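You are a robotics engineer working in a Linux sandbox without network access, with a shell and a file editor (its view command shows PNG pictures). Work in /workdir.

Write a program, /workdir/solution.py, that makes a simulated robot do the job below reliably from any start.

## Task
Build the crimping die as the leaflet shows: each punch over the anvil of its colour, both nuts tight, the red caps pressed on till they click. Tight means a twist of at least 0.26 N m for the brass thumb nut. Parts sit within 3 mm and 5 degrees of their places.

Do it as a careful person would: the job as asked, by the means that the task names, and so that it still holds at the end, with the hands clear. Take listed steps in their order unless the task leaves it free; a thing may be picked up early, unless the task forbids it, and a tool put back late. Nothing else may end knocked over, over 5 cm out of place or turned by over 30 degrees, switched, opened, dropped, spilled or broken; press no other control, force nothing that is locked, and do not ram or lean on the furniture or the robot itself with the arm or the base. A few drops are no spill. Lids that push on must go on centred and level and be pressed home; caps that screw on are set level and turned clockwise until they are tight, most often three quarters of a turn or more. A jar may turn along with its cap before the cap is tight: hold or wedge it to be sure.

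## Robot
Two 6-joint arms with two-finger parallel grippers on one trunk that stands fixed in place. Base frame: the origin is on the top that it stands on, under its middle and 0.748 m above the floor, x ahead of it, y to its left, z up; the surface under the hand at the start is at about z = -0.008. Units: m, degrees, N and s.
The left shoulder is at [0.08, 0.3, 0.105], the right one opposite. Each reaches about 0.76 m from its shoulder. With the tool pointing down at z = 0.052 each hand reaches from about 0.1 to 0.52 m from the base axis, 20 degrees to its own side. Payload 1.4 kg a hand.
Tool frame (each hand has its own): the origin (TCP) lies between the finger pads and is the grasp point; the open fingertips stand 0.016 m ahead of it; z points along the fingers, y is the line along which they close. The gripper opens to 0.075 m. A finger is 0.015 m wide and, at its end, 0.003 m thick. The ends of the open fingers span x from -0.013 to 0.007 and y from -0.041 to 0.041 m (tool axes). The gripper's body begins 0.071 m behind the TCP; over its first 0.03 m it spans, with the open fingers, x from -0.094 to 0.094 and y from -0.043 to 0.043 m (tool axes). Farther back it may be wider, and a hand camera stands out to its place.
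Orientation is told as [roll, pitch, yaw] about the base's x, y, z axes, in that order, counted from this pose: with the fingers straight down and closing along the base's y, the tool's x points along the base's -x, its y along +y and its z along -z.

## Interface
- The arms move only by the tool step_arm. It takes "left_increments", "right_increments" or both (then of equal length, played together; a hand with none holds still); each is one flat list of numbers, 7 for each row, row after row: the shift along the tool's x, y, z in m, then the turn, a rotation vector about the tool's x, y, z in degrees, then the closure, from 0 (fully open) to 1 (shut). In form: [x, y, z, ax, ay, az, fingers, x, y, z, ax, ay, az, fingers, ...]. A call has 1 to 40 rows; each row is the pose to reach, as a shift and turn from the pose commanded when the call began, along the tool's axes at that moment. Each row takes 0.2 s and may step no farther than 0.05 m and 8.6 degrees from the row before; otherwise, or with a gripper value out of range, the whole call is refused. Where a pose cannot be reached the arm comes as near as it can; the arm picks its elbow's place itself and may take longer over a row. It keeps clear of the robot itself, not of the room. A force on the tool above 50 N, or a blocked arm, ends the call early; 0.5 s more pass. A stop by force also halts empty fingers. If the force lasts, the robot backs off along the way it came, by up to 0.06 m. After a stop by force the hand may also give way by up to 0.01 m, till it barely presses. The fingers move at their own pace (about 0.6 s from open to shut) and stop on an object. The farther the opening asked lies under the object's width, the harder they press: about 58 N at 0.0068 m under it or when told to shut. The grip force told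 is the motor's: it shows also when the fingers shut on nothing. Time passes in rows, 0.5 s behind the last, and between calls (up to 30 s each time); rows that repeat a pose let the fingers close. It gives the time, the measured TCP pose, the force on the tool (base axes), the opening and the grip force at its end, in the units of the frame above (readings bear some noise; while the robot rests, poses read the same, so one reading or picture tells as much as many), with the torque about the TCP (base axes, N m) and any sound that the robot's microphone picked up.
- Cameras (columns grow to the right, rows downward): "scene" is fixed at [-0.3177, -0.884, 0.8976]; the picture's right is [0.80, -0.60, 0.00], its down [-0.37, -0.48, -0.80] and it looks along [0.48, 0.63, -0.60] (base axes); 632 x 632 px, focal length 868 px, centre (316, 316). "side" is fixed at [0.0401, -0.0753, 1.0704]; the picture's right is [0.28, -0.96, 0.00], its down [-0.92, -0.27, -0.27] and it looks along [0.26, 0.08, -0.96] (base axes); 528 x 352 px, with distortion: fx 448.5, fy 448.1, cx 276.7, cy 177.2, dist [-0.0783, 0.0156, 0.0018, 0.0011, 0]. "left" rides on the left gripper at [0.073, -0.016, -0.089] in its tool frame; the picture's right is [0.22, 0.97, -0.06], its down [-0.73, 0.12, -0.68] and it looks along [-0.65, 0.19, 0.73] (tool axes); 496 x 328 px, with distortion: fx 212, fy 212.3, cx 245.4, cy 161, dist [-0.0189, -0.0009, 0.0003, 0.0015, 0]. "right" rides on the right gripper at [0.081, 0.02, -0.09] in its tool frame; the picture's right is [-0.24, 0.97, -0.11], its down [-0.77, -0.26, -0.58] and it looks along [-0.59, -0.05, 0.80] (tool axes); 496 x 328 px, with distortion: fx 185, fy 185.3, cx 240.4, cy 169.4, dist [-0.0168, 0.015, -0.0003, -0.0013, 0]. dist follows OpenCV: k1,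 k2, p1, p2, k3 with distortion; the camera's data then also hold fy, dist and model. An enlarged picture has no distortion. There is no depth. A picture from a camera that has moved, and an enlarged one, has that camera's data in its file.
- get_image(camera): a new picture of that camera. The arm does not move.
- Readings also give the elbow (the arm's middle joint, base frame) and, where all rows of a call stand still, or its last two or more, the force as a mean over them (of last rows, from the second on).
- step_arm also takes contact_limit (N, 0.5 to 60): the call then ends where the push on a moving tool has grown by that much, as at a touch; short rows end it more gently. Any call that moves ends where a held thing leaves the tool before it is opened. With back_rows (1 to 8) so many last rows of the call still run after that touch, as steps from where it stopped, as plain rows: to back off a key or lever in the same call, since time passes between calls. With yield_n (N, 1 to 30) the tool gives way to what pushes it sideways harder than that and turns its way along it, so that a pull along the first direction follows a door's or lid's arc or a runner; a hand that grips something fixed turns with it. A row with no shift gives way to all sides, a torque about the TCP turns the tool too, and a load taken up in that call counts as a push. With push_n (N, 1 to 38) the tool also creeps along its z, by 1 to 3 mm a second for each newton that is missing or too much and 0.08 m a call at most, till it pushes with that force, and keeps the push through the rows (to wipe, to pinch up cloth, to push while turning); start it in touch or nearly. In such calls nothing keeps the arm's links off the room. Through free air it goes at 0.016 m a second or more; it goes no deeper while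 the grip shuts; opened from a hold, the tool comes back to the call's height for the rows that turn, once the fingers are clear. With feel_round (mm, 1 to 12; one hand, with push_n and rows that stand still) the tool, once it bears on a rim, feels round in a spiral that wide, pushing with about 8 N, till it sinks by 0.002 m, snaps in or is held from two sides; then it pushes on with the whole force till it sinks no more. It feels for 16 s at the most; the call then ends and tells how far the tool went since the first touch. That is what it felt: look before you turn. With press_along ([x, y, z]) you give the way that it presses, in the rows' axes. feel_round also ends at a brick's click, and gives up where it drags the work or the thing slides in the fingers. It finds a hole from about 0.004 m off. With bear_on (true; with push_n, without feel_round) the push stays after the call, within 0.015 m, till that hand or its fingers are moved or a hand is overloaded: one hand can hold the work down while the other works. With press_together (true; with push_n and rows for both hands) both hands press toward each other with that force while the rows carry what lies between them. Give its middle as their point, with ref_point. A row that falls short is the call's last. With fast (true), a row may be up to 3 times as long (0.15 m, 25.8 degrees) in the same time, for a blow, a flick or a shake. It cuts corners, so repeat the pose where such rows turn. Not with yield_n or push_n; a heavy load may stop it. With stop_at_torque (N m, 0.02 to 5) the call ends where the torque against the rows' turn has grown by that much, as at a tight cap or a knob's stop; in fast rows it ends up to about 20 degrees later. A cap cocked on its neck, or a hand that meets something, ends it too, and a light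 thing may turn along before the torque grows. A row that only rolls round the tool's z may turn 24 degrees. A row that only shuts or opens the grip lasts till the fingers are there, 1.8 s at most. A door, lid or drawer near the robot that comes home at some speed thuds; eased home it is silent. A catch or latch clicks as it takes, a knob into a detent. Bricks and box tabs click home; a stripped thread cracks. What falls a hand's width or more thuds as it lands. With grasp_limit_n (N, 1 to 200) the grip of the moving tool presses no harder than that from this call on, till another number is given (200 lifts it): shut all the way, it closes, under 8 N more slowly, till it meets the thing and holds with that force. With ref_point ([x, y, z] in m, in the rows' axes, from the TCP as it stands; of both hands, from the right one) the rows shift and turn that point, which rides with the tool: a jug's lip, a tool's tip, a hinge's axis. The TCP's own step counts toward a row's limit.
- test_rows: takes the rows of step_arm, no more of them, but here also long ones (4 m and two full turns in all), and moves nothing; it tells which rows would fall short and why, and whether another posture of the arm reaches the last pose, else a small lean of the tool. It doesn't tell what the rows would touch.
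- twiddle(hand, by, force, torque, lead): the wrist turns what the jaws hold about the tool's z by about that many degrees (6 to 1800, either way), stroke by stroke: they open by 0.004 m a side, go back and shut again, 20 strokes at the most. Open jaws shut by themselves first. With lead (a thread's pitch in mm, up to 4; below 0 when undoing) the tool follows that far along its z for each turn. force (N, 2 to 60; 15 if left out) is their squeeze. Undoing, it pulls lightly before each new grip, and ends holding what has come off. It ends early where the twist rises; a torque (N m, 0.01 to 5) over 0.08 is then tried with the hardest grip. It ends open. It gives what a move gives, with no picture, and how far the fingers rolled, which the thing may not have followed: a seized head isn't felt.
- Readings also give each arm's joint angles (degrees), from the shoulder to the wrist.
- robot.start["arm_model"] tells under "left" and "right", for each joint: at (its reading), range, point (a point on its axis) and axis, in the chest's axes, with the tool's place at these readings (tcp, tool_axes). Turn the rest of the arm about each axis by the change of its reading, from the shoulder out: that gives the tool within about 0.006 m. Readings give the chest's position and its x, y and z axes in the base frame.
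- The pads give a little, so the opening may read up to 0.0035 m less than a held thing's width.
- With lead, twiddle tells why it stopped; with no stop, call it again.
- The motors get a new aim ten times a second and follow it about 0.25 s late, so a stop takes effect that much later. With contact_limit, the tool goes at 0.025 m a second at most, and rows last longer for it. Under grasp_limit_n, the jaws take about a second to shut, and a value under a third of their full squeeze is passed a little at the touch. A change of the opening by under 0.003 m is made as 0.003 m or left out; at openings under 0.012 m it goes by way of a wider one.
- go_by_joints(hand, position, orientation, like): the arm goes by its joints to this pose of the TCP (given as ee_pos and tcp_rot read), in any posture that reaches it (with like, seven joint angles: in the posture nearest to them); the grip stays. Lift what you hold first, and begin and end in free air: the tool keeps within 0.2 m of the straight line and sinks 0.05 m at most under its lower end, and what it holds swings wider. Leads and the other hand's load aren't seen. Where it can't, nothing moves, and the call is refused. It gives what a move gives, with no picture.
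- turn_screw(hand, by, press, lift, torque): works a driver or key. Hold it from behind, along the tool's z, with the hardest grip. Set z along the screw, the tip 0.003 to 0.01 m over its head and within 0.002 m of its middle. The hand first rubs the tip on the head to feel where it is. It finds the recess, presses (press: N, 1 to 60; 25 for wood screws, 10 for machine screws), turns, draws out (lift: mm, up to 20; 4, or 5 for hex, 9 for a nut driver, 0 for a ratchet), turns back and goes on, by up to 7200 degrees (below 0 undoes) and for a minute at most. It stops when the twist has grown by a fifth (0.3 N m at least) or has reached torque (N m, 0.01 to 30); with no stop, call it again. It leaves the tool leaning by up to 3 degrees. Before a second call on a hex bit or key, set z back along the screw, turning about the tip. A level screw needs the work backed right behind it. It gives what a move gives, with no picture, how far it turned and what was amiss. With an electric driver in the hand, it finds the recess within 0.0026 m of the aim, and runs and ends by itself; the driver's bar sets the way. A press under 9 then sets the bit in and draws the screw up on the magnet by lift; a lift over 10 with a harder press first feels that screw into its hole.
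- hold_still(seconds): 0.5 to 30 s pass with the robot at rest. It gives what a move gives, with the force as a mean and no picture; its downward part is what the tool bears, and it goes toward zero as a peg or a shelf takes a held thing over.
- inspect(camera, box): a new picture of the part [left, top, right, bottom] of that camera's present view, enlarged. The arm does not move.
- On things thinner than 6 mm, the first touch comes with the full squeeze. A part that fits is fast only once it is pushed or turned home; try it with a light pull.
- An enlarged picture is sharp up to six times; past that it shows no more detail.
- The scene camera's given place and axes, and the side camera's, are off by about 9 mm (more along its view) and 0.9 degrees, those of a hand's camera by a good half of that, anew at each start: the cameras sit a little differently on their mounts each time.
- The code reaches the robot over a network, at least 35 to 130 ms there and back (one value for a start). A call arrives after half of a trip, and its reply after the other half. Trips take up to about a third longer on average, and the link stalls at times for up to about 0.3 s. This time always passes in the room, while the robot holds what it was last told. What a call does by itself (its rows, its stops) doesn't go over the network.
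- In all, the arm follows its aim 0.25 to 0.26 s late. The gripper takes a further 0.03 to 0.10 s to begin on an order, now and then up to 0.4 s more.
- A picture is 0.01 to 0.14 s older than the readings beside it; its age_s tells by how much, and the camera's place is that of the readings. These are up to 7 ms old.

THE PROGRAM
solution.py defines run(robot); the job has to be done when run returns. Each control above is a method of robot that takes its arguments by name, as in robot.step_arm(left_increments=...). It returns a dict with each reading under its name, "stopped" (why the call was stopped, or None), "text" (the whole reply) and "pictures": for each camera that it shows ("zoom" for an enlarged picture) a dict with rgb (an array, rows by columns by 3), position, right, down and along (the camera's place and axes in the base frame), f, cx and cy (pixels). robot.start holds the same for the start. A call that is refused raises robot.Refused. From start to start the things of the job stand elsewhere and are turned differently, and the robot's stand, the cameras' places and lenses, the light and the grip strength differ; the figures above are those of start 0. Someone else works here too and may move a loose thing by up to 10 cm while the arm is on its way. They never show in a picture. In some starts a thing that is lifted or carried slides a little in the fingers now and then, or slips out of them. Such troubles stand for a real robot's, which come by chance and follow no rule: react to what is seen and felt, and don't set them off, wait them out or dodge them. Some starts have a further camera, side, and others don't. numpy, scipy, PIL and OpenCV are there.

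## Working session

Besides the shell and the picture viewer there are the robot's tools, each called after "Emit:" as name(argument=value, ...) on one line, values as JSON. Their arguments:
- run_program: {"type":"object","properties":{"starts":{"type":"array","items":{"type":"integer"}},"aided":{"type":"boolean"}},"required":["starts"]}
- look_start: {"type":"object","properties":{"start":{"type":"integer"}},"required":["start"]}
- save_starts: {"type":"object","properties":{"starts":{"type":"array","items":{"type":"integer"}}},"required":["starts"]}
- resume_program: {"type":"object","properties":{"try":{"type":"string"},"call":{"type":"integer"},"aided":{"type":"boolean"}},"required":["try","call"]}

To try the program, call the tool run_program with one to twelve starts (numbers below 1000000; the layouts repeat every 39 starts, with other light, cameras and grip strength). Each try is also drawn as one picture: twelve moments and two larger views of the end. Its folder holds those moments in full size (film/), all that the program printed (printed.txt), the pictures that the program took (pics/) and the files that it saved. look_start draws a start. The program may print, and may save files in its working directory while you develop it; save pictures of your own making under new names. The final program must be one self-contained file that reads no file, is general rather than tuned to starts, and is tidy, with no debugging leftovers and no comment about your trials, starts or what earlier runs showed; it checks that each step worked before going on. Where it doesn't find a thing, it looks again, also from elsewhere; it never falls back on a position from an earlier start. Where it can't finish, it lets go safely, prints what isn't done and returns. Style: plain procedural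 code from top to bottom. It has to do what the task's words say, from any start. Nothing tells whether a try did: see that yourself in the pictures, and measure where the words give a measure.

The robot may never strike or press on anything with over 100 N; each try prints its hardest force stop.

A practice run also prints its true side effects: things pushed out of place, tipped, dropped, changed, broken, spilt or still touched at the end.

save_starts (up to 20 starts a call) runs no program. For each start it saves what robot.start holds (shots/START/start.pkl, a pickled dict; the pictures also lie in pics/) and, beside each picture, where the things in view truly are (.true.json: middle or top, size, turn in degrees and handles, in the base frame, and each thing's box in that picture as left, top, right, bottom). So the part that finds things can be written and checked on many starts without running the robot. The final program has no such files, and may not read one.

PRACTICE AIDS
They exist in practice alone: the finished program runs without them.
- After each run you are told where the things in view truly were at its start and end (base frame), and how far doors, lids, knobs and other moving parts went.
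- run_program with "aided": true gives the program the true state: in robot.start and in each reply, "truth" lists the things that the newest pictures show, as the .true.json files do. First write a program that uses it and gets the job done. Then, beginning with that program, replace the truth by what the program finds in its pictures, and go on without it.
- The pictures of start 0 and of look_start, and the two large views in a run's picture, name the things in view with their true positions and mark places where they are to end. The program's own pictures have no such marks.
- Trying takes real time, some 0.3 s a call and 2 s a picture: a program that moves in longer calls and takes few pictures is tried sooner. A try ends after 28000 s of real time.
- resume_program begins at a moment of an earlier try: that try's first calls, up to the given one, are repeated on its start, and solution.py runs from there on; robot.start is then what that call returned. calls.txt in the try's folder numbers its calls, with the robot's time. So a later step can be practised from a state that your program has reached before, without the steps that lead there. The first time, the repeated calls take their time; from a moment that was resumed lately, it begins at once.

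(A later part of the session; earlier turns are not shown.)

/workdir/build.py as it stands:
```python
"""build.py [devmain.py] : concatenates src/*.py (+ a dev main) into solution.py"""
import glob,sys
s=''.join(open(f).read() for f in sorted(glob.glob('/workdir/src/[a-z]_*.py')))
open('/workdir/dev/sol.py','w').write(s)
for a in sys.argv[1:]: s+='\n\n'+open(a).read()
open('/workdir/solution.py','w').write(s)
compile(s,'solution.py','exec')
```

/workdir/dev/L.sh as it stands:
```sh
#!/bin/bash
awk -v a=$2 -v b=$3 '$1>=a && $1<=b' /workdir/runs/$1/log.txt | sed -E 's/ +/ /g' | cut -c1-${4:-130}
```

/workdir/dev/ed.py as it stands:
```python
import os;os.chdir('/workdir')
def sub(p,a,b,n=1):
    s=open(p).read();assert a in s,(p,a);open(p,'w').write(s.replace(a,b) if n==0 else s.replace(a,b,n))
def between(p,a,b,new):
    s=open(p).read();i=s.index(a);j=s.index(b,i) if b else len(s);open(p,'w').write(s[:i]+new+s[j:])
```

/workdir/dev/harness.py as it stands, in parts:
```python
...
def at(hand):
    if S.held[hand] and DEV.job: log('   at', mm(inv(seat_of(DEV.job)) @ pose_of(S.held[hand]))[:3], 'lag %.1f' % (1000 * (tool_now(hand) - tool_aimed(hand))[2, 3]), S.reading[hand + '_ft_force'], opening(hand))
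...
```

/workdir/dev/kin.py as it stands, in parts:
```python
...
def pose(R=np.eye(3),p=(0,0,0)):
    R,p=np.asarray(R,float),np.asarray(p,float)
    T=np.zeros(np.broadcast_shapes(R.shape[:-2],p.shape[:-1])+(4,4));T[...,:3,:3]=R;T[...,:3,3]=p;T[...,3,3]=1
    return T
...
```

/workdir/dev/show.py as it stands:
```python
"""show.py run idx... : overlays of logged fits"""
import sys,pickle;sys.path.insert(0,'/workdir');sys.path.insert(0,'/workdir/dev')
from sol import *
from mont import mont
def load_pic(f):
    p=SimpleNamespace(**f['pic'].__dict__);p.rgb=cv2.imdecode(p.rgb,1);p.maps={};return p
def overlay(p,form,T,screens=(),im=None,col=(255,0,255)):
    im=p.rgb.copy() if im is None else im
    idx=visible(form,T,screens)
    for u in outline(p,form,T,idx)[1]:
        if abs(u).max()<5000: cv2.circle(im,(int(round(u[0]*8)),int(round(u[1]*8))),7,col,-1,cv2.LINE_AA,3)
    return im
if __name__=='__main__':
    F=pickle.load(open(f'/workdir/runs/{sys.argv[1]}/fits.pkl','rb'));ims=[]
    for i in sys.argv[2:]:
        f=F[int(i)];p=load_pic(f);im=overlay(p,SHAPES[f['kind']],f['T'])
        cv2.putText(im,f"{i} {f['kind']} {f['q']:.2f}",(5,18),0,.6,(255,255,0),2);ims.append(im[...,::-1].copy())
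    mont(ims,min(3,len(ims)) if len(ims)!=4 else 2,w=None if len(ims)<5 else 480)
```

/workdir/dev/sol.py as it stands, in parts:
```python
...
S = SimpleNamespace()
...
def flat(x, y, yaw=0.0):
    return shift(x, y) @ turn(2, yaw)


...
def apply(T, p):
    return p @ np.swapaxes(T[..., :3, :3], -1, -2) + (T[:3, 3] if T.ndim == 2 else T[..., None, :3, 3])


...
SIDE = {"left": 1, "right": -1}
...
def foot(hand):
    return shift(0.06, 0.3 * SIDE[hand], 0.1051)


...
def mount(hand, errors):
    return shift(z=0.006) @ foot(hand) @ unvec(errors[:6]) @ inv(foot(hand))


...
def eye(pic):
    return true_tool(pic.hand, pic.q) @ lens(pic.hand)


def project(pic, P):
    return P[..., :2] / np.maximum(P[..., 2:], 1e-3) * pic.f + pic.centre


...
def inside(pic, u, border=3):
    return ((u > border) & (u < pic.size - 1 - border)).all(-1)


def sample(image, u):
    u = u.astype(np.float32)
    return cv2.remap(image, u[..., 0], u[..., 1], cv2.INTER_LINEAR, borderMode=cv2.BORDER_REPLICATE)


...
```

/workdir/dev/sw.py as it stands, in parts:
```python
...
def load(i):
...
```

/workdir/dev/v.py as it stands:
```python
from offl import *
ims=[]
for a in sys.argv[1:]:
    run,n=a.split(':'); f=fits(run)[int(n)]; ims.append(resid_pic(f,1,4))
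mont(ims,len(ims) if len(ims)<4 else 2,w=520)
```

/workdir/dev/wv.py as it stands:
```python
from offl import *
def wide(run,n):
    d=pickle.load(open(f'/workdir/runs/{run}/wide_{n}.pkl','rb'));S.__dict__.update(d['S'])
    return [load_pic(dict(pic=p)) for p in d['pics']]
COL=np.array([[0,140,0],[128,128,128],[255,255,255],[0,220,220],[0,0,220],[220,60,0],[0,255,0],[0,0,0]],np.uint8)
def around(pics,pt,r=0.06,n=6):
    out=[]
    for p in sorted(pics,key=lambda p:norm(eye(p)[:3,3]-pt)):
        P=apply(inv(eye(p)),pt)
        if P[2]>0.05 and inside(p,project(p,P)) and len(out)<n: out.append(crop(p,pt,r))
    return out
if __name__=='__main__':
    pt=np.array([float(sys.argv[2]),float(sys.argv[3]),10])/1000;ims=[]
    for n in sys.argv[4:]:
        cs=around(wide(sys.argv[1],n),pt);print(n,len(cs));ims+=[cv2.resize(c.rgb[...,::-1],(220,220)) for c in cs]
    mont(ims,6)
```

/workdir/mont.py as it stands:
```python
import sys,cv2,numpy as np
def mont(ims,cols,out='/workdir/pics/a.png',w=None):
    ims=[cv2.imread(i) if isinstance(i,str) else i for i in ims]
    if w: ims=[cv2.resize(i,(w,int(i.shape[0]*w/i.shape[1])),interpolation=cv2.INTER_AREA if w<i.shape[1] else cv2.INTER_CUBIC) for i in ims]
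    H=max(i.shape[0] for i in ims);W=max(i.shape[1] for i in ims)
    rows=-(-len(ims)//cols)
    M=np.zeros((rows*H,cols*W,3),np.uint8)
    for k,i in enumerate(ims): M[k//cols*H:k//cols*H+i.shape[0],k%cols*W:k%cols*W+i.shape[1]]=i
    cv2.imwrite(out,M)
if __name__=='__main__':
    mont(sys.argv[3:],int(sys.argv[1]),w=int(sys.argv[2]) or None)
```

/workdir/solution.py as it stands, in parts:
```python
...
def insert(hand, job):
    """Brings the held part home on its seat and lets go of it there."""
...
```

```bash
cd /workdir/dev; cat > t3.py <<'E'
from offl import *
E=[]
for d in sorted(glob.glob('/workdir/runs/05[3-7]*')):
    c=sorted(glob.glob(d+'/ck_*.pkl'))
    if not c: continue
    s=pickle.load(open(c[0],'rb'))[1]
    E.append([s['errors'][h]/np.r_[[.001]*3,[np.pi/180]*8,[.001]*3,[np.pi/180]*3] for h in SIDE])
E=np.array(E);np.set_printoptions(precision=1)
print(len(E));print(E.mean(0));print(E.std(0));print((E[:,0,0]-E[:,1,0]).round())
E
python3 t3.py
```

```text
41
[[-2.   0.9 -0.3  0.2 -0.7  0.  -0.  -0.1 -0.2 -0.2  0.9  1.5  0.8 -1.1  0.1 -0.1  0. ]
 [ 2.  -0.9 -1.  -0.2 -0.8 -0.1 -0.   0.   0.9  0.1  0.3 -0.8  0.1  1.7  0.   0.1 -0. ]]
[[6.2 1.7 3.2 0.2 0.2 0.3 0.3 0.3 2.6 1.8 2.2 3.  3.1 5.8 0.3 0.4 0.3]
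 [6.2 1.7 3.2 0.1 0.3 0.3 0.3 0.3 1.9 1.4 1.8 2.8 2.8 7.2 0.3 0.3 0.4]]
[  8.  25. -18. -13.  -8.  14. -11. -16.  -4. -12.  -8.   9.  -3.   5.  24. -13. -15. -12.   9.  -4. -12.  12. -25. -10. -11.  11. -26.  11.   1.  14.  -1.  -1. -10.
   8. -19. -13. -16.  -3. -13.  -8. -15.]
```

```bash
cd /workdir/dev && cat > t3.py <<'E'
from offl import *
import json
R=[]
for d in sorted(glob.glob('/workdir/runs/05[3-7]*')):
    c=sorted(glob.glob(d+'/ck_*.pkl'),key=lambda s:int(s.split('_')[-1][:-4]))
    if not c: continue
    s=pickle.load(open(c[0],'rb'))[1];n=int(d.split('start')[-1])
    T=[t for f in glob.glob(f'/workdir/shots/{n%39}/pics/*.true.json') for t in json.load(open(f))['things'] if t['name']=='die shoe']
    if not T: continue
    F=np.array([(mount(h,s['errors'][h])@foot(h))[:2,3] for h in SIDE]);yaw=np.arctan2(*(F[0]-F[1])*[-1,1])
    p=apply(inv(flat(*F.mean(0),yaw)),s['shoe'].pose[:3,3])[:2]+[.06,0]
    R.append((n%39,n,*np.round((p-T[0]['centre'][:2])*1000).astype(int).tolist(),round(float(np.degrees(yaw)),1)))
print(sorted(R))
E
python3 t3.py
```

```text
[(0, 39, -3, -11, 1.2), (0, 78, -3, -11, 1.3), (1, 40, 6, -1, 1.5), (1, 79, 6, -2, 1.5), (2, 41, 7, -9, 0.3), (2, 80, 7, -8, 0.3), (3, 3, -12, -4, 1.2), (3, 42, -12, -4, 1.1), (3, 81, -12, -4, 1.2), (4, 4, 6, 0, 0.8), (4, 43, 5, 0, 0.8), (4, 82, 5, 0, 0.8), (5, 44, 3, -1, 1.4), (5, 83, 3, -2, 1.5), (6, 45, -6, -5, 1.2), (7, 46, -7, 7, -0.8), (8, 8, -4, -11, 1.1), (8, 47, -5, -10, 1.0), (9, 48, 0, -5, 0.3), (10, 49, -10, 4, -0.9), (11, 50, -10, 0, -0.5), (12, 51, 3, -4, 0.3), (13, 52, 8, -5, 1.1), (14, 53, -8, 7, -1.1), (14, 53, -7, 8, -1.2), (15, 54, 8, -10, 2.4), (15, 54, 8, -10, 2.4), (16, 55, -6, 3, -1.3), (17, 56, -11, 1, 1.0), (18, 57, -2, 4, -1.1), (19, 58, 0, 0, -0.1), (20, 59, -1, 10, -1.3), (21,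 60, 7, -2, 0.1), (22, 61, -11, 0, 0.1), (23, 62, -1, -7, 1.0), (24, 24, -11, 3, -0.7), (24, 63, -12, 3, -0.8), (25, 25, -2, 6, -2.4), (25, 64, -1, 5, -2.3), (26, 26, 2, -2, 1.7), (26, 65, 3, -3, 1.8)]
```

```bash
cd /workdir/dev && cat > t1.py <<'E'
from wv import *
ims=[]
for run in ('057_start81','056_start54','057_start80','057_start63'):
    n=min(int(f.split('_')[-1][:-4]) for f in glob.glob(f'/workdir/runs/{run}/wide_*'))
    pics=wide(run,n)
    for h in SIDE:
        F=mount(h,S.errors[h])@foot(h);at=F[:3,3]*[1,1,0]
        c=[p for p in around([p for p in pics if p.hand==h],at,0.2,4)]
        c=min(c,key=lambda p:abs(eye(p)[1,3]-at[1]))
        g=np.dstack([*np.mgrid[0.08:-0.08:-0.001,0.14:-0.14:-0.001],np.full((160,280),0.008)])+at
        im=sample(c.rgb,project(c,apply(inv(eye(c)),g)))[...,::-1].copy()
        cv2.rectangle(im,(140-101,80-46),(140+101,80+46),(0,255,255),1);cv2.circle(im,(140,80),2,(0,0,255),-1);ims.append(im)
mont(ims,4)
E
python3 t1.py
```

```text
Traceback (most recent call last):
  File "/workdir/dev/t1.py", line 9, in <module>
    c=min(c,key=lambda p:abs(eye(p)[1,3]-at[1]))
ValueError: min() iterable argument is empty
```

View /workdir/pics/a.png

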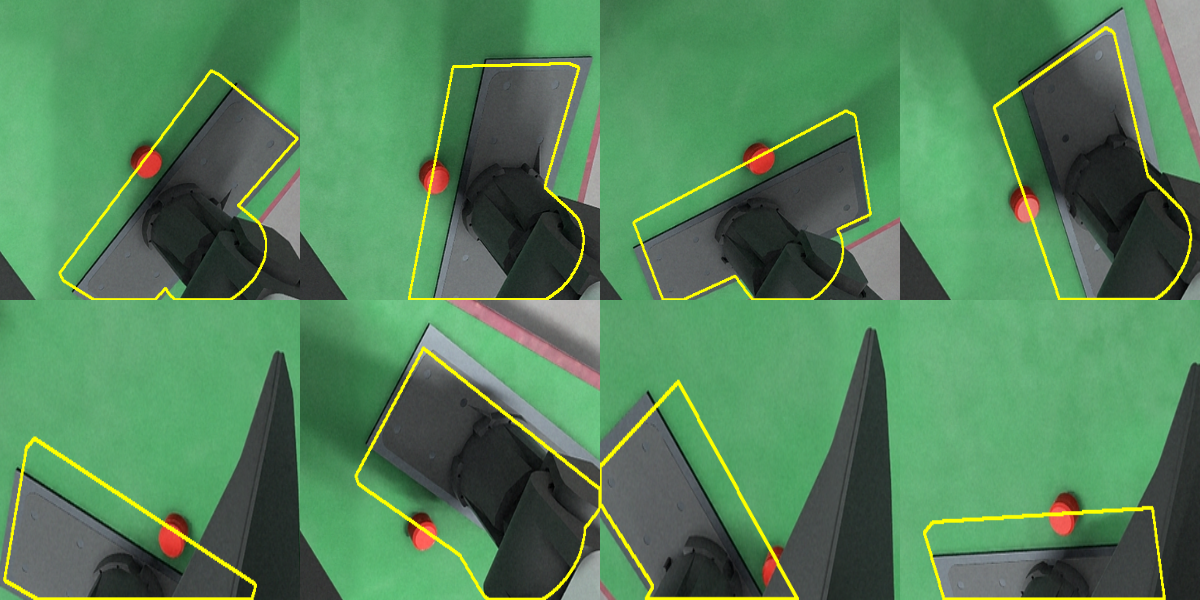

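```bash
cd /workdir/dev && cat > t1.py <<'E'
from wv import *
ims=[]
for run in ('057_start81','056_start54','057_start80','057_start63'):
    n=min(int(f.split('_')[-1][:-4]) for f in glob.glob(f'/workdir/runs/{run}/wide_*'))
    pics=wide(run,n)
    for h in SIDE:
        F=mount(h,S.errors[h])@foot(h);at=F[:3,3]*[1,1,0]
        g=np.dstack([*np.mgrid[0.08:-0.08:160j,0.14:-0.14:280j],np.full((160,280),0.008)])+at
        c=max([p for p in pics if p.hand==h],key=lambda c:inside(c,project(c,apply(inv(eye(c)),g))).mean())
        im=sample(c.rgb,project(c,apply(inv(eye(c)),g)))[...,::-1].copy()
        cv2.rectangle(im,(140-101,80-46),(140+101,80+46),(0,255,255),1);cv2.circle(im,(140,80),2,(0,0,255),-1);ims.append(im)
mont(ims,4)
E
python3 t1.py
```

```text
(no output)
```

View /workdir/pics/a.png

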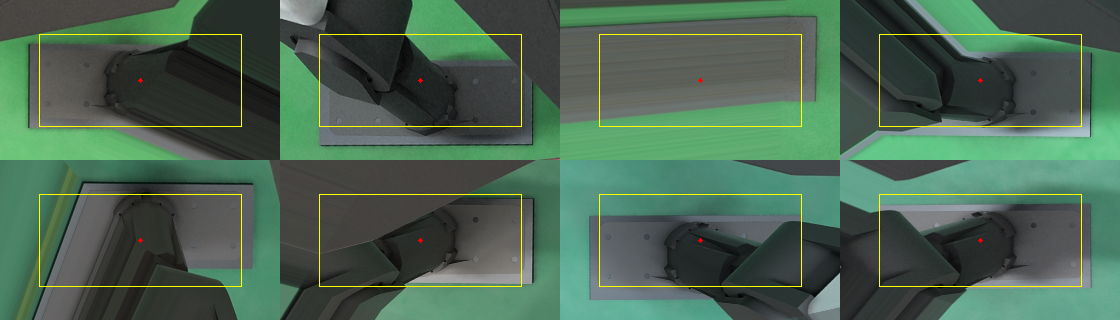

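```bash
cd /workdir; dev/L.sh 057_start78 665 705 130 | grep -v twist; dev/L.sh 057_start79 548 570 150; grep JOB runs/057_start81/log.txt | sed -n 3,4p;  dev/L.sh 057_start81 422 450 100; cd dev; python3 v.py 057_start81:23 057_start81:25 057_start81:19
```

```text
669 CHECKPOINT before nut
669 JOB nut(317,109,37) right cost 4.8 width 24.7 lean 14 [59. 48. 61. 54. -1. -7.]
671 fit#117 nut q 0.68 shown 0.28 [ 2.16 0.83 0.15 0.04 0.04 -0.68]
671 FAILED take
671 width 0.0389 0.1
672 SEARCH nut(317,109,-37)
695 FOUND ['nut(318,107,18) 0.93'] missing []
695 JOB nut(318,107,18) right cost 5.2 width 24.7 lean 14 [ 59. 48. 61. 55. -5. -25.]
698 fit#118 nut q 0.83 shown 1.01 [ 0.35 0.51 0.93 -0.03 0.03 1.51]
700 fit#119 nut q 0.76 shown 1.00 [ 0.09 -0.61 1.51 0.03 0.04 1.62]
548 fit#96 bridge held q 0.76 shown 0.80 [ 0.74 -0.16 -0.19 0.01 -2.7 0. ]
549 fit#97 shoe q 0.98 shown 0.32 [ 1.59 -0.07 1.22 -0.06 -0.01 0.17]
549 plate q 0.90 [-0. 0.02 -0.34 -1.44 -0. 0.12]
550 fit#98 plate q 0.99 shown 0.07 [ 0. -0.05 -0.01 0.08 -0. -0.01]
551 at [ 0.62 -0.15 25.91] lag -7.1 [-0.6, 6.0, 1.4] 0.0262
552 at [ 0.08 0.03 26.7 ] lag -8.4 [0.1, 2.7, -1.2] 0.0262
553 at [-0.17 -0.5 19.27] lag -8.4 [0.3, 2.5, -1.4] 0.0262
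556 at [ 0.19 -0.35 -0.26] lag -6.4 [0.0, 4.5, 0.3] 0.0262
558 TEXT step_arm right hand out of reach, approached as far as the arm can: row 5 (row 5: the arm would meet the other arm; short by 0.003 m and 0.0 
559 FAILED follow
561 fit#99 bridge q 0.84 shown 1.06 [ 0.48 -0.22 -2.69 0.29 -1.85 0.22]
561 CHECKPOINT before nut
561 JOB nut(410,294,160) left cost 1.5 width 22.8 lean 0 [-1. 33. 89. 61. -1. -4.]
565 fit#100 nut q 0.80 shown 1.00 [ 0.95 -2.05 0.29 0. 0.05 -1.41]
567 fit#101 nut q 0.67 shown 1.00 [-0.03 0.24 0.01 0.08 -0.29 -0.4 ]
292 JOB guide(248,424,-139) left cost 2.7 width 13.0 lean 14 [ 32.  -7. 136.  37.   2.   6.]
424 JOB guide(160,9,45) right cost 2.5 width 13.0 lean 14 [ 73.  12. 114.  37.  -5. -27.]
422 FOUND ['guide(160,9,45) 0.87'] missing []
424 JOB guide(160,9,45) right cost 2.5 width 13.0 lean 14 [ 73. 12. 114. 37. -5. -27.]
426 fit#37 guide q 0.90 shown 1.00 [ 0.07 -0.17 0.32 -0.06 -0.12 -0.41]
428 fit#38 guide q 0.87 shown 1.00 [-0.13 0.13 0.27 -0.03 -0.33 0.06]
434 fit#39 guide held q 0.85 shown 0.66 [-0.31 -0.04 0.44 -0. -0.27 0.15]
435 width 0.012 59.9
437 fit#40 shoe q 0.86 shown 0.59 [-0.7 1.7 -0.22 0.15 0.26 -0.23]
438 fit#41 guide held q 0.81 shown 0.66 [ 0.24 -0.07 -0.14 0.06 -0.35 0.2 ]
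439 at [ 0.6 -0.41 21.75] lag 1.4 [-1.0, 0.0, 1.2] 0.012
440 fit#42 guide held q 0.82 shown 0.66 [ 0.1 -0.07 -0.04 0.06 -0.3 0.24]
441 fit#43 shoe q 0.84 shown 0.54 [ 0.63 -0.34 0.49 0.1 0.1 0.08]
442 fit#44 shoe q 0.84 shown 0.25 [-0.03 0.06 -0.02 -0.02 -0. -0.01]
443 at [-1.05 0.17 11.51] lag 0.5 [-1.1, 0.2, 1.0] 0.012
444 at [ 0.21 0.99 11.29] lag -0.3 [-1.6, -2.0, -0.8] 0.012
445 at [-0.32 -0.16 4.5 ] lag 0.8 [-0.3, -1.0, 0.1] 0.012
446 at [ 0.37 -0.24 0.62] lag 0.9 [0.2, 0.9, 0.9] 0.012
449 fit#45 guide q 0.88 shown 0.89 [-0.26 0.11 0.03 0.28 0.03 -0.11]
449 CHECKPOINT before collar
449 JOB collar(361,296,1) left cost 2.2 width 24.2 lean 7 [ -1. 16. 111. 46. -0. 0.]
```

View /workdir/pics/a.png

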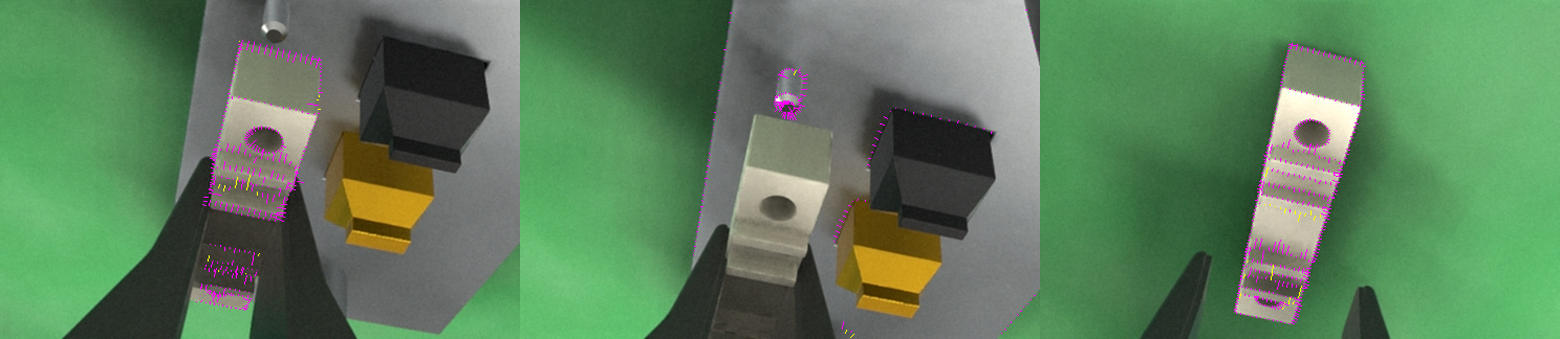

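```bash
cd /workdir && python3 build.py && sed -n '1,92p' solution.py; sed -n '/^def links/,/^def mount/p' src/a_geometry.py; sed -n '/^def tool_now/,$p' src/a_geometry.py; cat src/b_shapes.py; sed -n '1,/^def picture_of/p' src/c_vision.py; python3 -m pyflakes solution.py 2>&1 | head; awk 'length>130' solution.py | wc -l; wc solution.py
```

```text
"""Builds the crimping die.

The arms calibrate themselves on the die shoe, find the parts by fitting their
edges in the hand cameras' pictures, and set them in the leaflet's order.
Poses are 4 x 4 matrices in a world frame whose plane z = 0 is the bench top.
Shapes are drawn in millimetres; everything else is in metres and radians.
"""
import re
from functools import lru_cache
from itertools import product
from types import SimpleNamespace

import cv2
import numpy as np
from numpy.linalg import inv, norm
from scipy.spatial import ConvexHull
from scipy.spatial.transform import Rotation

S = SimpleNamespace()


# ---------------------------------------------------------------- poses

def turn(axis, angle):
    angle = np.asarray(angle, float)
    i, j = (axis + 1) % 3, (axis + 2) % 3
    T = np.zeros(angle.shape + (4, 4))
    T[..., axis, axis] = T[..., 3, 3] = 1
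    T[..., i, i] = T[..., j, j] = np.cos(angle)
    T[..., j, i] = np.sin(angle)
    T[..., i, j] = -np.sin(angle)
    return T


def shift(x=0.0, y=0.0, z=0.0):
    p = np.stack(np.broadcast_arrays(x, y, z), -1)
    T = np.tile(np.eye(4), p.shape[:-1] + (1, 1))
    T[..., :3, 3] = p
    return T


def scaled(s):
    return np.diag([s, s, s, 1.0])


def vec(T):
    """A pose as its shift and rotation vector."""
    return np.concatenate([T[..., :3, 3], Rotation.from_matrix(T[..., :3, :3]).as_rotvec()], -1)


def unvec(v):
    v = np.array(v, float)
    T = shift(v[..., 0], v[..., 1], v[..., 2])
    T[..., :3, :3] = Rotation.from_rotvec(v[..., 3:]).as_matrix()
    return T


def flat(x, y, yaw=0.0):
    return shift(x, y) @ turn(2, yaw)


def yaw_of(T):
    return np.arctan2(T[1, 0] - T[0, 1], T[0, 0] + T[1, 1])


def tilt_of(T):
    return np.arctan2(norm(T[:2, 2]), T[2, 2])


def apply(T, p):
    return p @ np.swapaxes(T[..., :3, :3], -1, -2) + (T[:3, 3] if T.ndim == 2 else T[..., None, :3, 3])


def lever(T):
    """Turns a small shift and turn of the frame T, along its own axes, into those of its parent."""
    R, p = T[:3, :3], T[:3, 3]
    return np.block([[R, np.cross(p, R.T).T], [0 * R, R]])


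def unit(v):
    return v / (norm(v, axis=-1, keepdims=True) + 1e-12)


# ---------------------------------------------------------------- the arms

SIDE = {"left": 1, "right": -1}
OTHER = {"left": "right", "right": "left"}
UPPER_ARM, FOREARM, WRIST, CRANK = 0.264, 0.25224, 0.074, np.radians(103.76)
DOWN = np.diag([-1.0, 1, -1, 1])
TOOL = DOWN @ shift(0.044, 0, 0.1663)
JOINT_LOW = np.radians([-148, -88, 34, -88, -88, -118])
JOINT_HIGH = np.radians([148, 118, 175, 88, 88, 118])
def links(hand, q):
    """Frames of shoulder, elbow, wrist and tool at joint angles q."""
    a = np.moveaxis(np.asarray(q), -1, 0)
    shoulder = foot(hand) @ turn(2, a[0]) @ shift(0.02)
    elbow = shoulder @ turn(1, a[1]) @ shift(z=UPPER_ARM)
    wrist = elbow @ turn(1, a[2] - CRANK) @ shift(FOREARM) @ turn(1, a[3] + CRANK - np.pi)
    tool = wrist @ shift(z=-WRIST) @ turn(0, a[4]) @ turn(2, a[5]) @ TOOL
    return shoulder, elbow, wrist, tool


def solve_arm(hand, T):
    """Joint angles for a tool pose as the robot reads it; out of range if it is too far."""
    M = inv(foot(hand)) @ T @ inv(TOOL)
    swing = np.arctan2(M[..., 1, 3], M[..., 0, 3])
    M = turn(2, -swing) @ M
    pitch = np.arctan2(M[..., 0, 2], M[..., 2, 2])
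    r = M[..., 0, 3] - 0.02 + WRIST * np.sin(pitch)
    z = M[..., 2, 3] + WRIST * np.cos(pitch)
    c = (UPPER_ARM ** 2 + r * r + z * z - FOREARM ** 2) / (2 * UPPER_ARM * np.hypot(r, z))
    lift = np.arctan2(r, z) - np.arccos(np.clip(c, -1, 1))
    bend = np.arctan2(UPPER_ARM * np.cos(lift) - z, r - UPPER_ARM * np.sin(lift)) + CRANK - lift
    bend = np.where(c > 0.99, -1, bend)
    return np.stack([swing, lift, bend, pitch + np.pi - lift - bend,
                     -np.arcsin(np.clip(M[..., 1, 2], -1, 1)),
                     np.arctan2(M[..., 1, 0], M[..., 1, 1])], -1)


def joint_room(q):
    """Degrees left to the nearest joint limit, or till the wrist nears the arm's own axis."""
    out = UPPER_ARM * np.sin(q[..., 1]) + FOREARM * np.cos(q[..., 1] + q[..., 2] - CRANK) - 0.04
    return np.degrees(np.minimum(np.minimum(q - JOINT_LOW, JOINT_HIGH - q).min(-1), out / UPPER_ARM))


def sag(q):
    """How far the joints give under the arm's weight, by each one's lever."""
    a = np.moveaxis(q, -1, 0)
    pitch = a[1] + a[2] + a[3] - np.pi
    fore = FOREARM * np.cos(a[1] + a[2] - CRANK)
    return SAG * np.stack([0 * fore, UPPER_ARM * np.sin(a[1]) + fore, fore - WRIST * np.sin(pitch),
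                           -(WRIST + 0.04 * np.cos(a[4])) * np.sin(pitch),
                           -0.04 * np.sin(a[4]) * np.cos(pitch), 0 * fore], -1)


def mount(hand, errors):
def tool_now(hand):
    return true_tool(hand, joints_now(hand))


def joints_aimed(hand):
    return solve_arm(hand, S.aim[hand])


def tool_aimed(hand):
    return true_tool(hand, joints_aimed(hand))


def opening(hand):
    return S.reading[hand + "_width"]


def jacobian(hand, q):
    """How the tool shifts and turns, in the base's axes, with each joint."""
    T, moved = links(hand, q)[3], links(hand, q + 1e-5 * np.eye(6))[3]
    return np.c_[(moved - T)[:, :3, 3], vec(moved @ inv(T))[:, 3:]].T / 1e-5


# ---------------------------------------------------------------- shapes

def rect(hx, hy, z, x=0, y=0):
    return np.array([[x - hx, y - hy, z], [x + hx, y - hy, z], [x + hx, y + hy, z], [x - hx, y + hy, z]], float)


def ring(r, z, x=0, y=0):
    a = np.arange(32) * np.pi / 16
    return np.stack([x + 1.003 * r * np.cos(a), y + 1.003 * r * np.sin(a), np.full(32, float(z))], 1)


def box(hx, hy, z0, z1, x=0, y=0, ends=(1, 1)):
    return rect(hx, hy, z0, x, y), rect(hx, hy, z1, x, y), ends


def cone(r0, r1, z0, z1, x=0, y=0, ends=(1, 1)):
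    return ring(r0, z0, x, y), ring(r1, z1, x, y), ends


def post(r, z0, z1, chamfer, x=0, y=0):
    return [cone(r, r, z0, z1 - chamfer, x, y), cone(r, r - chamfer, z1 - chamfer, z1, x, y, (0, 1))]


def both(make):
    return make(-1) + make(1)


def shape(solids, rims=(), step=1.0, wire=0.0):
    """Edge samples, hull planes and collision blocks of convex solids with holes' rims.

    A solid is its lower and upper polygon and whether each shows as an edge.
    With wire, the rims are the middle lines of wire of that radius.
    """
    edges, hulls, blocks = [], [], []
    up = np.array([0, 0, 1.0])
    for low, high, ends in solids:
        low2, high2 = np.roll(low, -1, 0), np.roll(high, -1, 0)
        side = unit(np.cross(high2 - low, high - low2))
        corners, normals = np.vstack([low, high]) / 1000, np.vstack([side, up, -up])
        hulls.append(np.c_[normals, (corners @ normals.T).max(0)])
        half = np.ptp(corners, axis=0) / 2
        blocks.append((shift(*corners.min(0) + half), half, half[0] * (len(low) > 4)))
        for i in range(len(low)):
            edges += [(low[i], low2[i], side[i], -up, True, 0)] * ends[0]
            edges += [(high[i], high2[i], side[i], up, True, 0)] * ends[1]
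            edges += [(low[i], high[i], side[i], side[i - 1], len(low) == 4, 0)]
    for rim in rims:
        out = up if rim[0, 2] > 1 else -up
        edges += [(a, b, out, out, True, w) for w in sorted({wire, -wire}) for a, b in zip(rim, np.roll(rim, -1, 0))]
    a, b, n1, n2, sharp, thick = (np.array(column) for column in zip(*edges))
    count = np.maximum(1, np.round(norm(b - a, axis=1) / step)).astype(int)
    k = np.repeat(np.arange(len(count)), count)
    t = np.concatenate([(np.arange(n) + 0.5) / n for n in count])
    corners = [np.vstack(solid[:2]) / 1000 for solid in solids]
    lowest, highest = np.vstack(corners).min(0), np.vstack(corners).max(0)
    return SimpleNamespace(
        points=(a[k] + (b - a)[k] * t[:, None]) / 1000, steps=((b - a) / count[:, None])[k] / 1000,
        n1=n1[k], n2=n2[k], sharp=sharp[k], wire=thick[k] / 1000, hulls=hulls, blocks=blocks,
        corners=corners, rims=[rim / 1000 for rim in rims], middle=(lowest + highest) / 2,
        size=highest - lowest, radius=norm(np.vstack(corners) - (lowest + highest) / 2, axis=1).max())


def anvil(blade):
    return shape([(rect(6.5, 9.5, 0), rect(7.95, 10.97, 1.5), (1, 0)), box(7.95, 10.97, 1.5, 22.1),
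                  (rect(7.95, 10.97, 22.1), rect(blade, 6.97, 28.15), (0, 1)), box(blade, 6.97, 28.15, 31.95, ends=(0, 1))])


def punch(tip):
    return shape([(rect(tip, 5.5, 0.15), rect(4.93, 6.96, 8.1), (1, 0)), box(4.93, 6.96, 8.1, 30.45, ends=(0, 0)),
                  box(7.9, 10.85, 30.45, 40.85)])


PILLAR, POCKET, STUD, PIN, PIN_ROW = 68, 14, 36, 24, -34
PINS = both(lambda g: post(2.48, 20, 29, 1, g * PIN, PIN_ROW))
SHAPES = {
    "shoe": shape([box(89.7, 47.78, 0.35, 19.7)] + PINS + both(lambda g: post(7.97, 20, 100, 2, g * PILLAR)),
                  both(lambda g: [rect(8.9, 11.85, 19.7, g * POCKET)]), 2),
    "black anvil": anvil(1.45),
    "gold anvil": anvil(2.52),
    "guide": shape([box(31.95, 6.97, 0.4, 13.95)] + both(lambda g: [box(1.1, 6.95, 13.95, 17.9, g * x) for x in (9.5, 18.5)]),
                   both(lambda g: [ring(3.13, z, g * PIN) for z in (0.4, 13.95)])),
    "collar": shape([cone(13, 13, 0.45, 17.5)], [ring(8.55, 17.5)]),
    "spring": shape([cone(13.3, 13.3, 4, 28, ends=(0, 0))], [ring(11.15, 31.6), ring(11.15, 2.4)], wire=2.24),
    "plate": shape([box(83.83, 19.8, 0.35, 15.7)] + both(lambda g: post(2.95, 16, 42, 1, g * STUD)),
                   both(lambda g: [ring(8.7, 15.7, g * PILLAR), rect(5.6, 7.57, 15.7, g * POCKET)]), 1.5),
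    "black punch": punch(2.9),
    "gold punch": punch(3.95),
    "bridge": shape([box(45.9, 13.9, 12.1, 17.85), cone(4, 4, 18, 24, ends=(0, 0)), cone(9, 9, 24.2, 27.6)]
                    + both(lambda g: [box(9.9, 13.9, 0.3, 12.1, g * STUD, ends=(1, 0))]),
                    both(lambda g: [ring(3.65, 17.85, g * STUD)])),
    "nut": shape([cone(6.5, 6.5, 0, 6.5, ends=(1, 0)), cone(12.2, 12.2, 6.5, 17.6)], [ring(3.47, 17.6), ring(3.47, 0)]),
    "cap": shape(post(12, 0.35, 14, 2), [ring(8.3, 0.35)]),
    "block": shape([box(42, 26, 0, 38)], step=2),
}
SHAPES["spring"].blocks = [(shift(z=0.017), np.array([0.0134, 0.0134, 0.017]), 0.0134)]


ROUND = ("collar", "spring", "nut", "cap")


@lru_cache(maxsize=None)
def rests_of(kind):
    """The poses in which a thing can lie on the bench with its middle over the origin, upright first."""
    form, rests = SHAPES[kind], [np.eye(4)]
    faces = ConvexHull(np.vstack(form.corners)).equations
    downs = [(0, -1, 0)] + [(-1, 0, 0)] * (kind not in ROUND + ("plate", "bridge"))
    for down in [] if kind == "shoe" else downs + [(0, 0, 1)] * (kind not in ("collar", "spring") and "anvil" not in kind):
        face = faces[np.argmax(faces[:, :3] @ down / -(faces @ np.r_[form.middle, 1]))]
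        axis = np.cross(face[:3], [0, 0, -1]) + [1e-6, 0, 0]
        rest = shift(z=-face[3]) @ unvec(np.r_[0, 0, 0, unit(axis) * np.arccos(np.clip(-face[2], -1, 1))])
        rests.append(shift(*-apply(rest, form.middle)[:2]) @ rest)
    return rests


@lru_cache(maxsize=None)
def fingers(gap_mm):
    """The two fingers in the tool's frame; only their outlines show."""
    solids = []
    for g in (-1, 1):
        cuts = [rect((6.05 - back) / 2, (outer - inner) / 2, z, (6.05 + back) / 2, g * (gap_mm + outer + inner) / 2)
                for z, back, inner, outer in ((-59.2, -70.2, 3.7, 27.5), (-12, -29.7, 0.7, 7.7), (14.8, -5.9, -0.17, 2.9))]
        solids += [(cuts[0], cuts[1], (0, 0)), (cuts[1], cuts[2], (0, 1))]
    both_fingers = shape(solids)
    both_fingers.sharp[:] = False
    return both_fingers


# ---------------------------------------------------------------- pictures and edge fitting

def camera_pose(data):
    T = shift(*data["position"])
    T[:3, :3] = Rotation.from_matrix(np.array([data["right"], data["down"], data["along"]]).T).as_matrix()
    return T


def take_picture(hand, window):
    """An undistorted picture of a window of the hand camera, with the arm's readings."""
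    data = S.robot.inspect(camera=hand, box=[int(round(v)) for v in window])["pictures"]["zoom"]
    return SimpleNamespace(hand=hand, q=joints_now(hand), gap=opening(hand), rgb=data["rgb"], f=data["f"],
                           centre=np.array([data["cx"], data["cy"]]) - 0.5,
                           size=np.array(data["rgb"].shape[1::-1]), maps={})


def picture_of(hand, points, margin):
python3.13: No module named pyflakes
0
 1956 11889 91275 solution.py
```

```bash
cd /workdir && python3 - <<'E'
import sys; sys.path.insert(0,'dev')
from ed import *
sub('src/b_shapes.py','0.0134)]\n\n\nROUND','0.0134)]\nROUND')
E
python3 build.py && cp solution.py dev/final_059.py && cp -r src dev/src_059 && python3 - <<'E'
import ast,re
s=open('/workdir/solution.py').read();t=ast.parse(s)
names=[n.name for n in t.body if isinstance(n,ast.FunctionDef)]+[x.id for n in t.body if isinstance(n,ast.Assign) for x in ast.walk(n.targets[0]) if isinstance(x,ast.Name)]
print([n for n in names if len(re.findall(r'\b'+n+r'\b',s))<2], [w for w in ('open(','pickle','truth','DEV','rims') if w in s], s.count('.rims'))
E
```

```text
['run'] ['rims'] 0
```

```bash
cd /workdir && python3 - <<'E'
import sys; sys.path.insert(0,'dev')
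from ed import *
sub('src/b_shapes.py','''        corners=corners, rims=[rim / 1000 for rim in rims], middle=(lowest + highest) / 2,
        size=highest - lowest, radius''','''        corners=corners, middle=(lowest + highest) / 2, size=highest - lowest,
        radius''')
E
python3 build.py && python3 -c "import solution" && cp solution.py dev/final_059.py && rm -rf dev/src_059 && cp -r src dev/src_059
```

```text
(no output)
```

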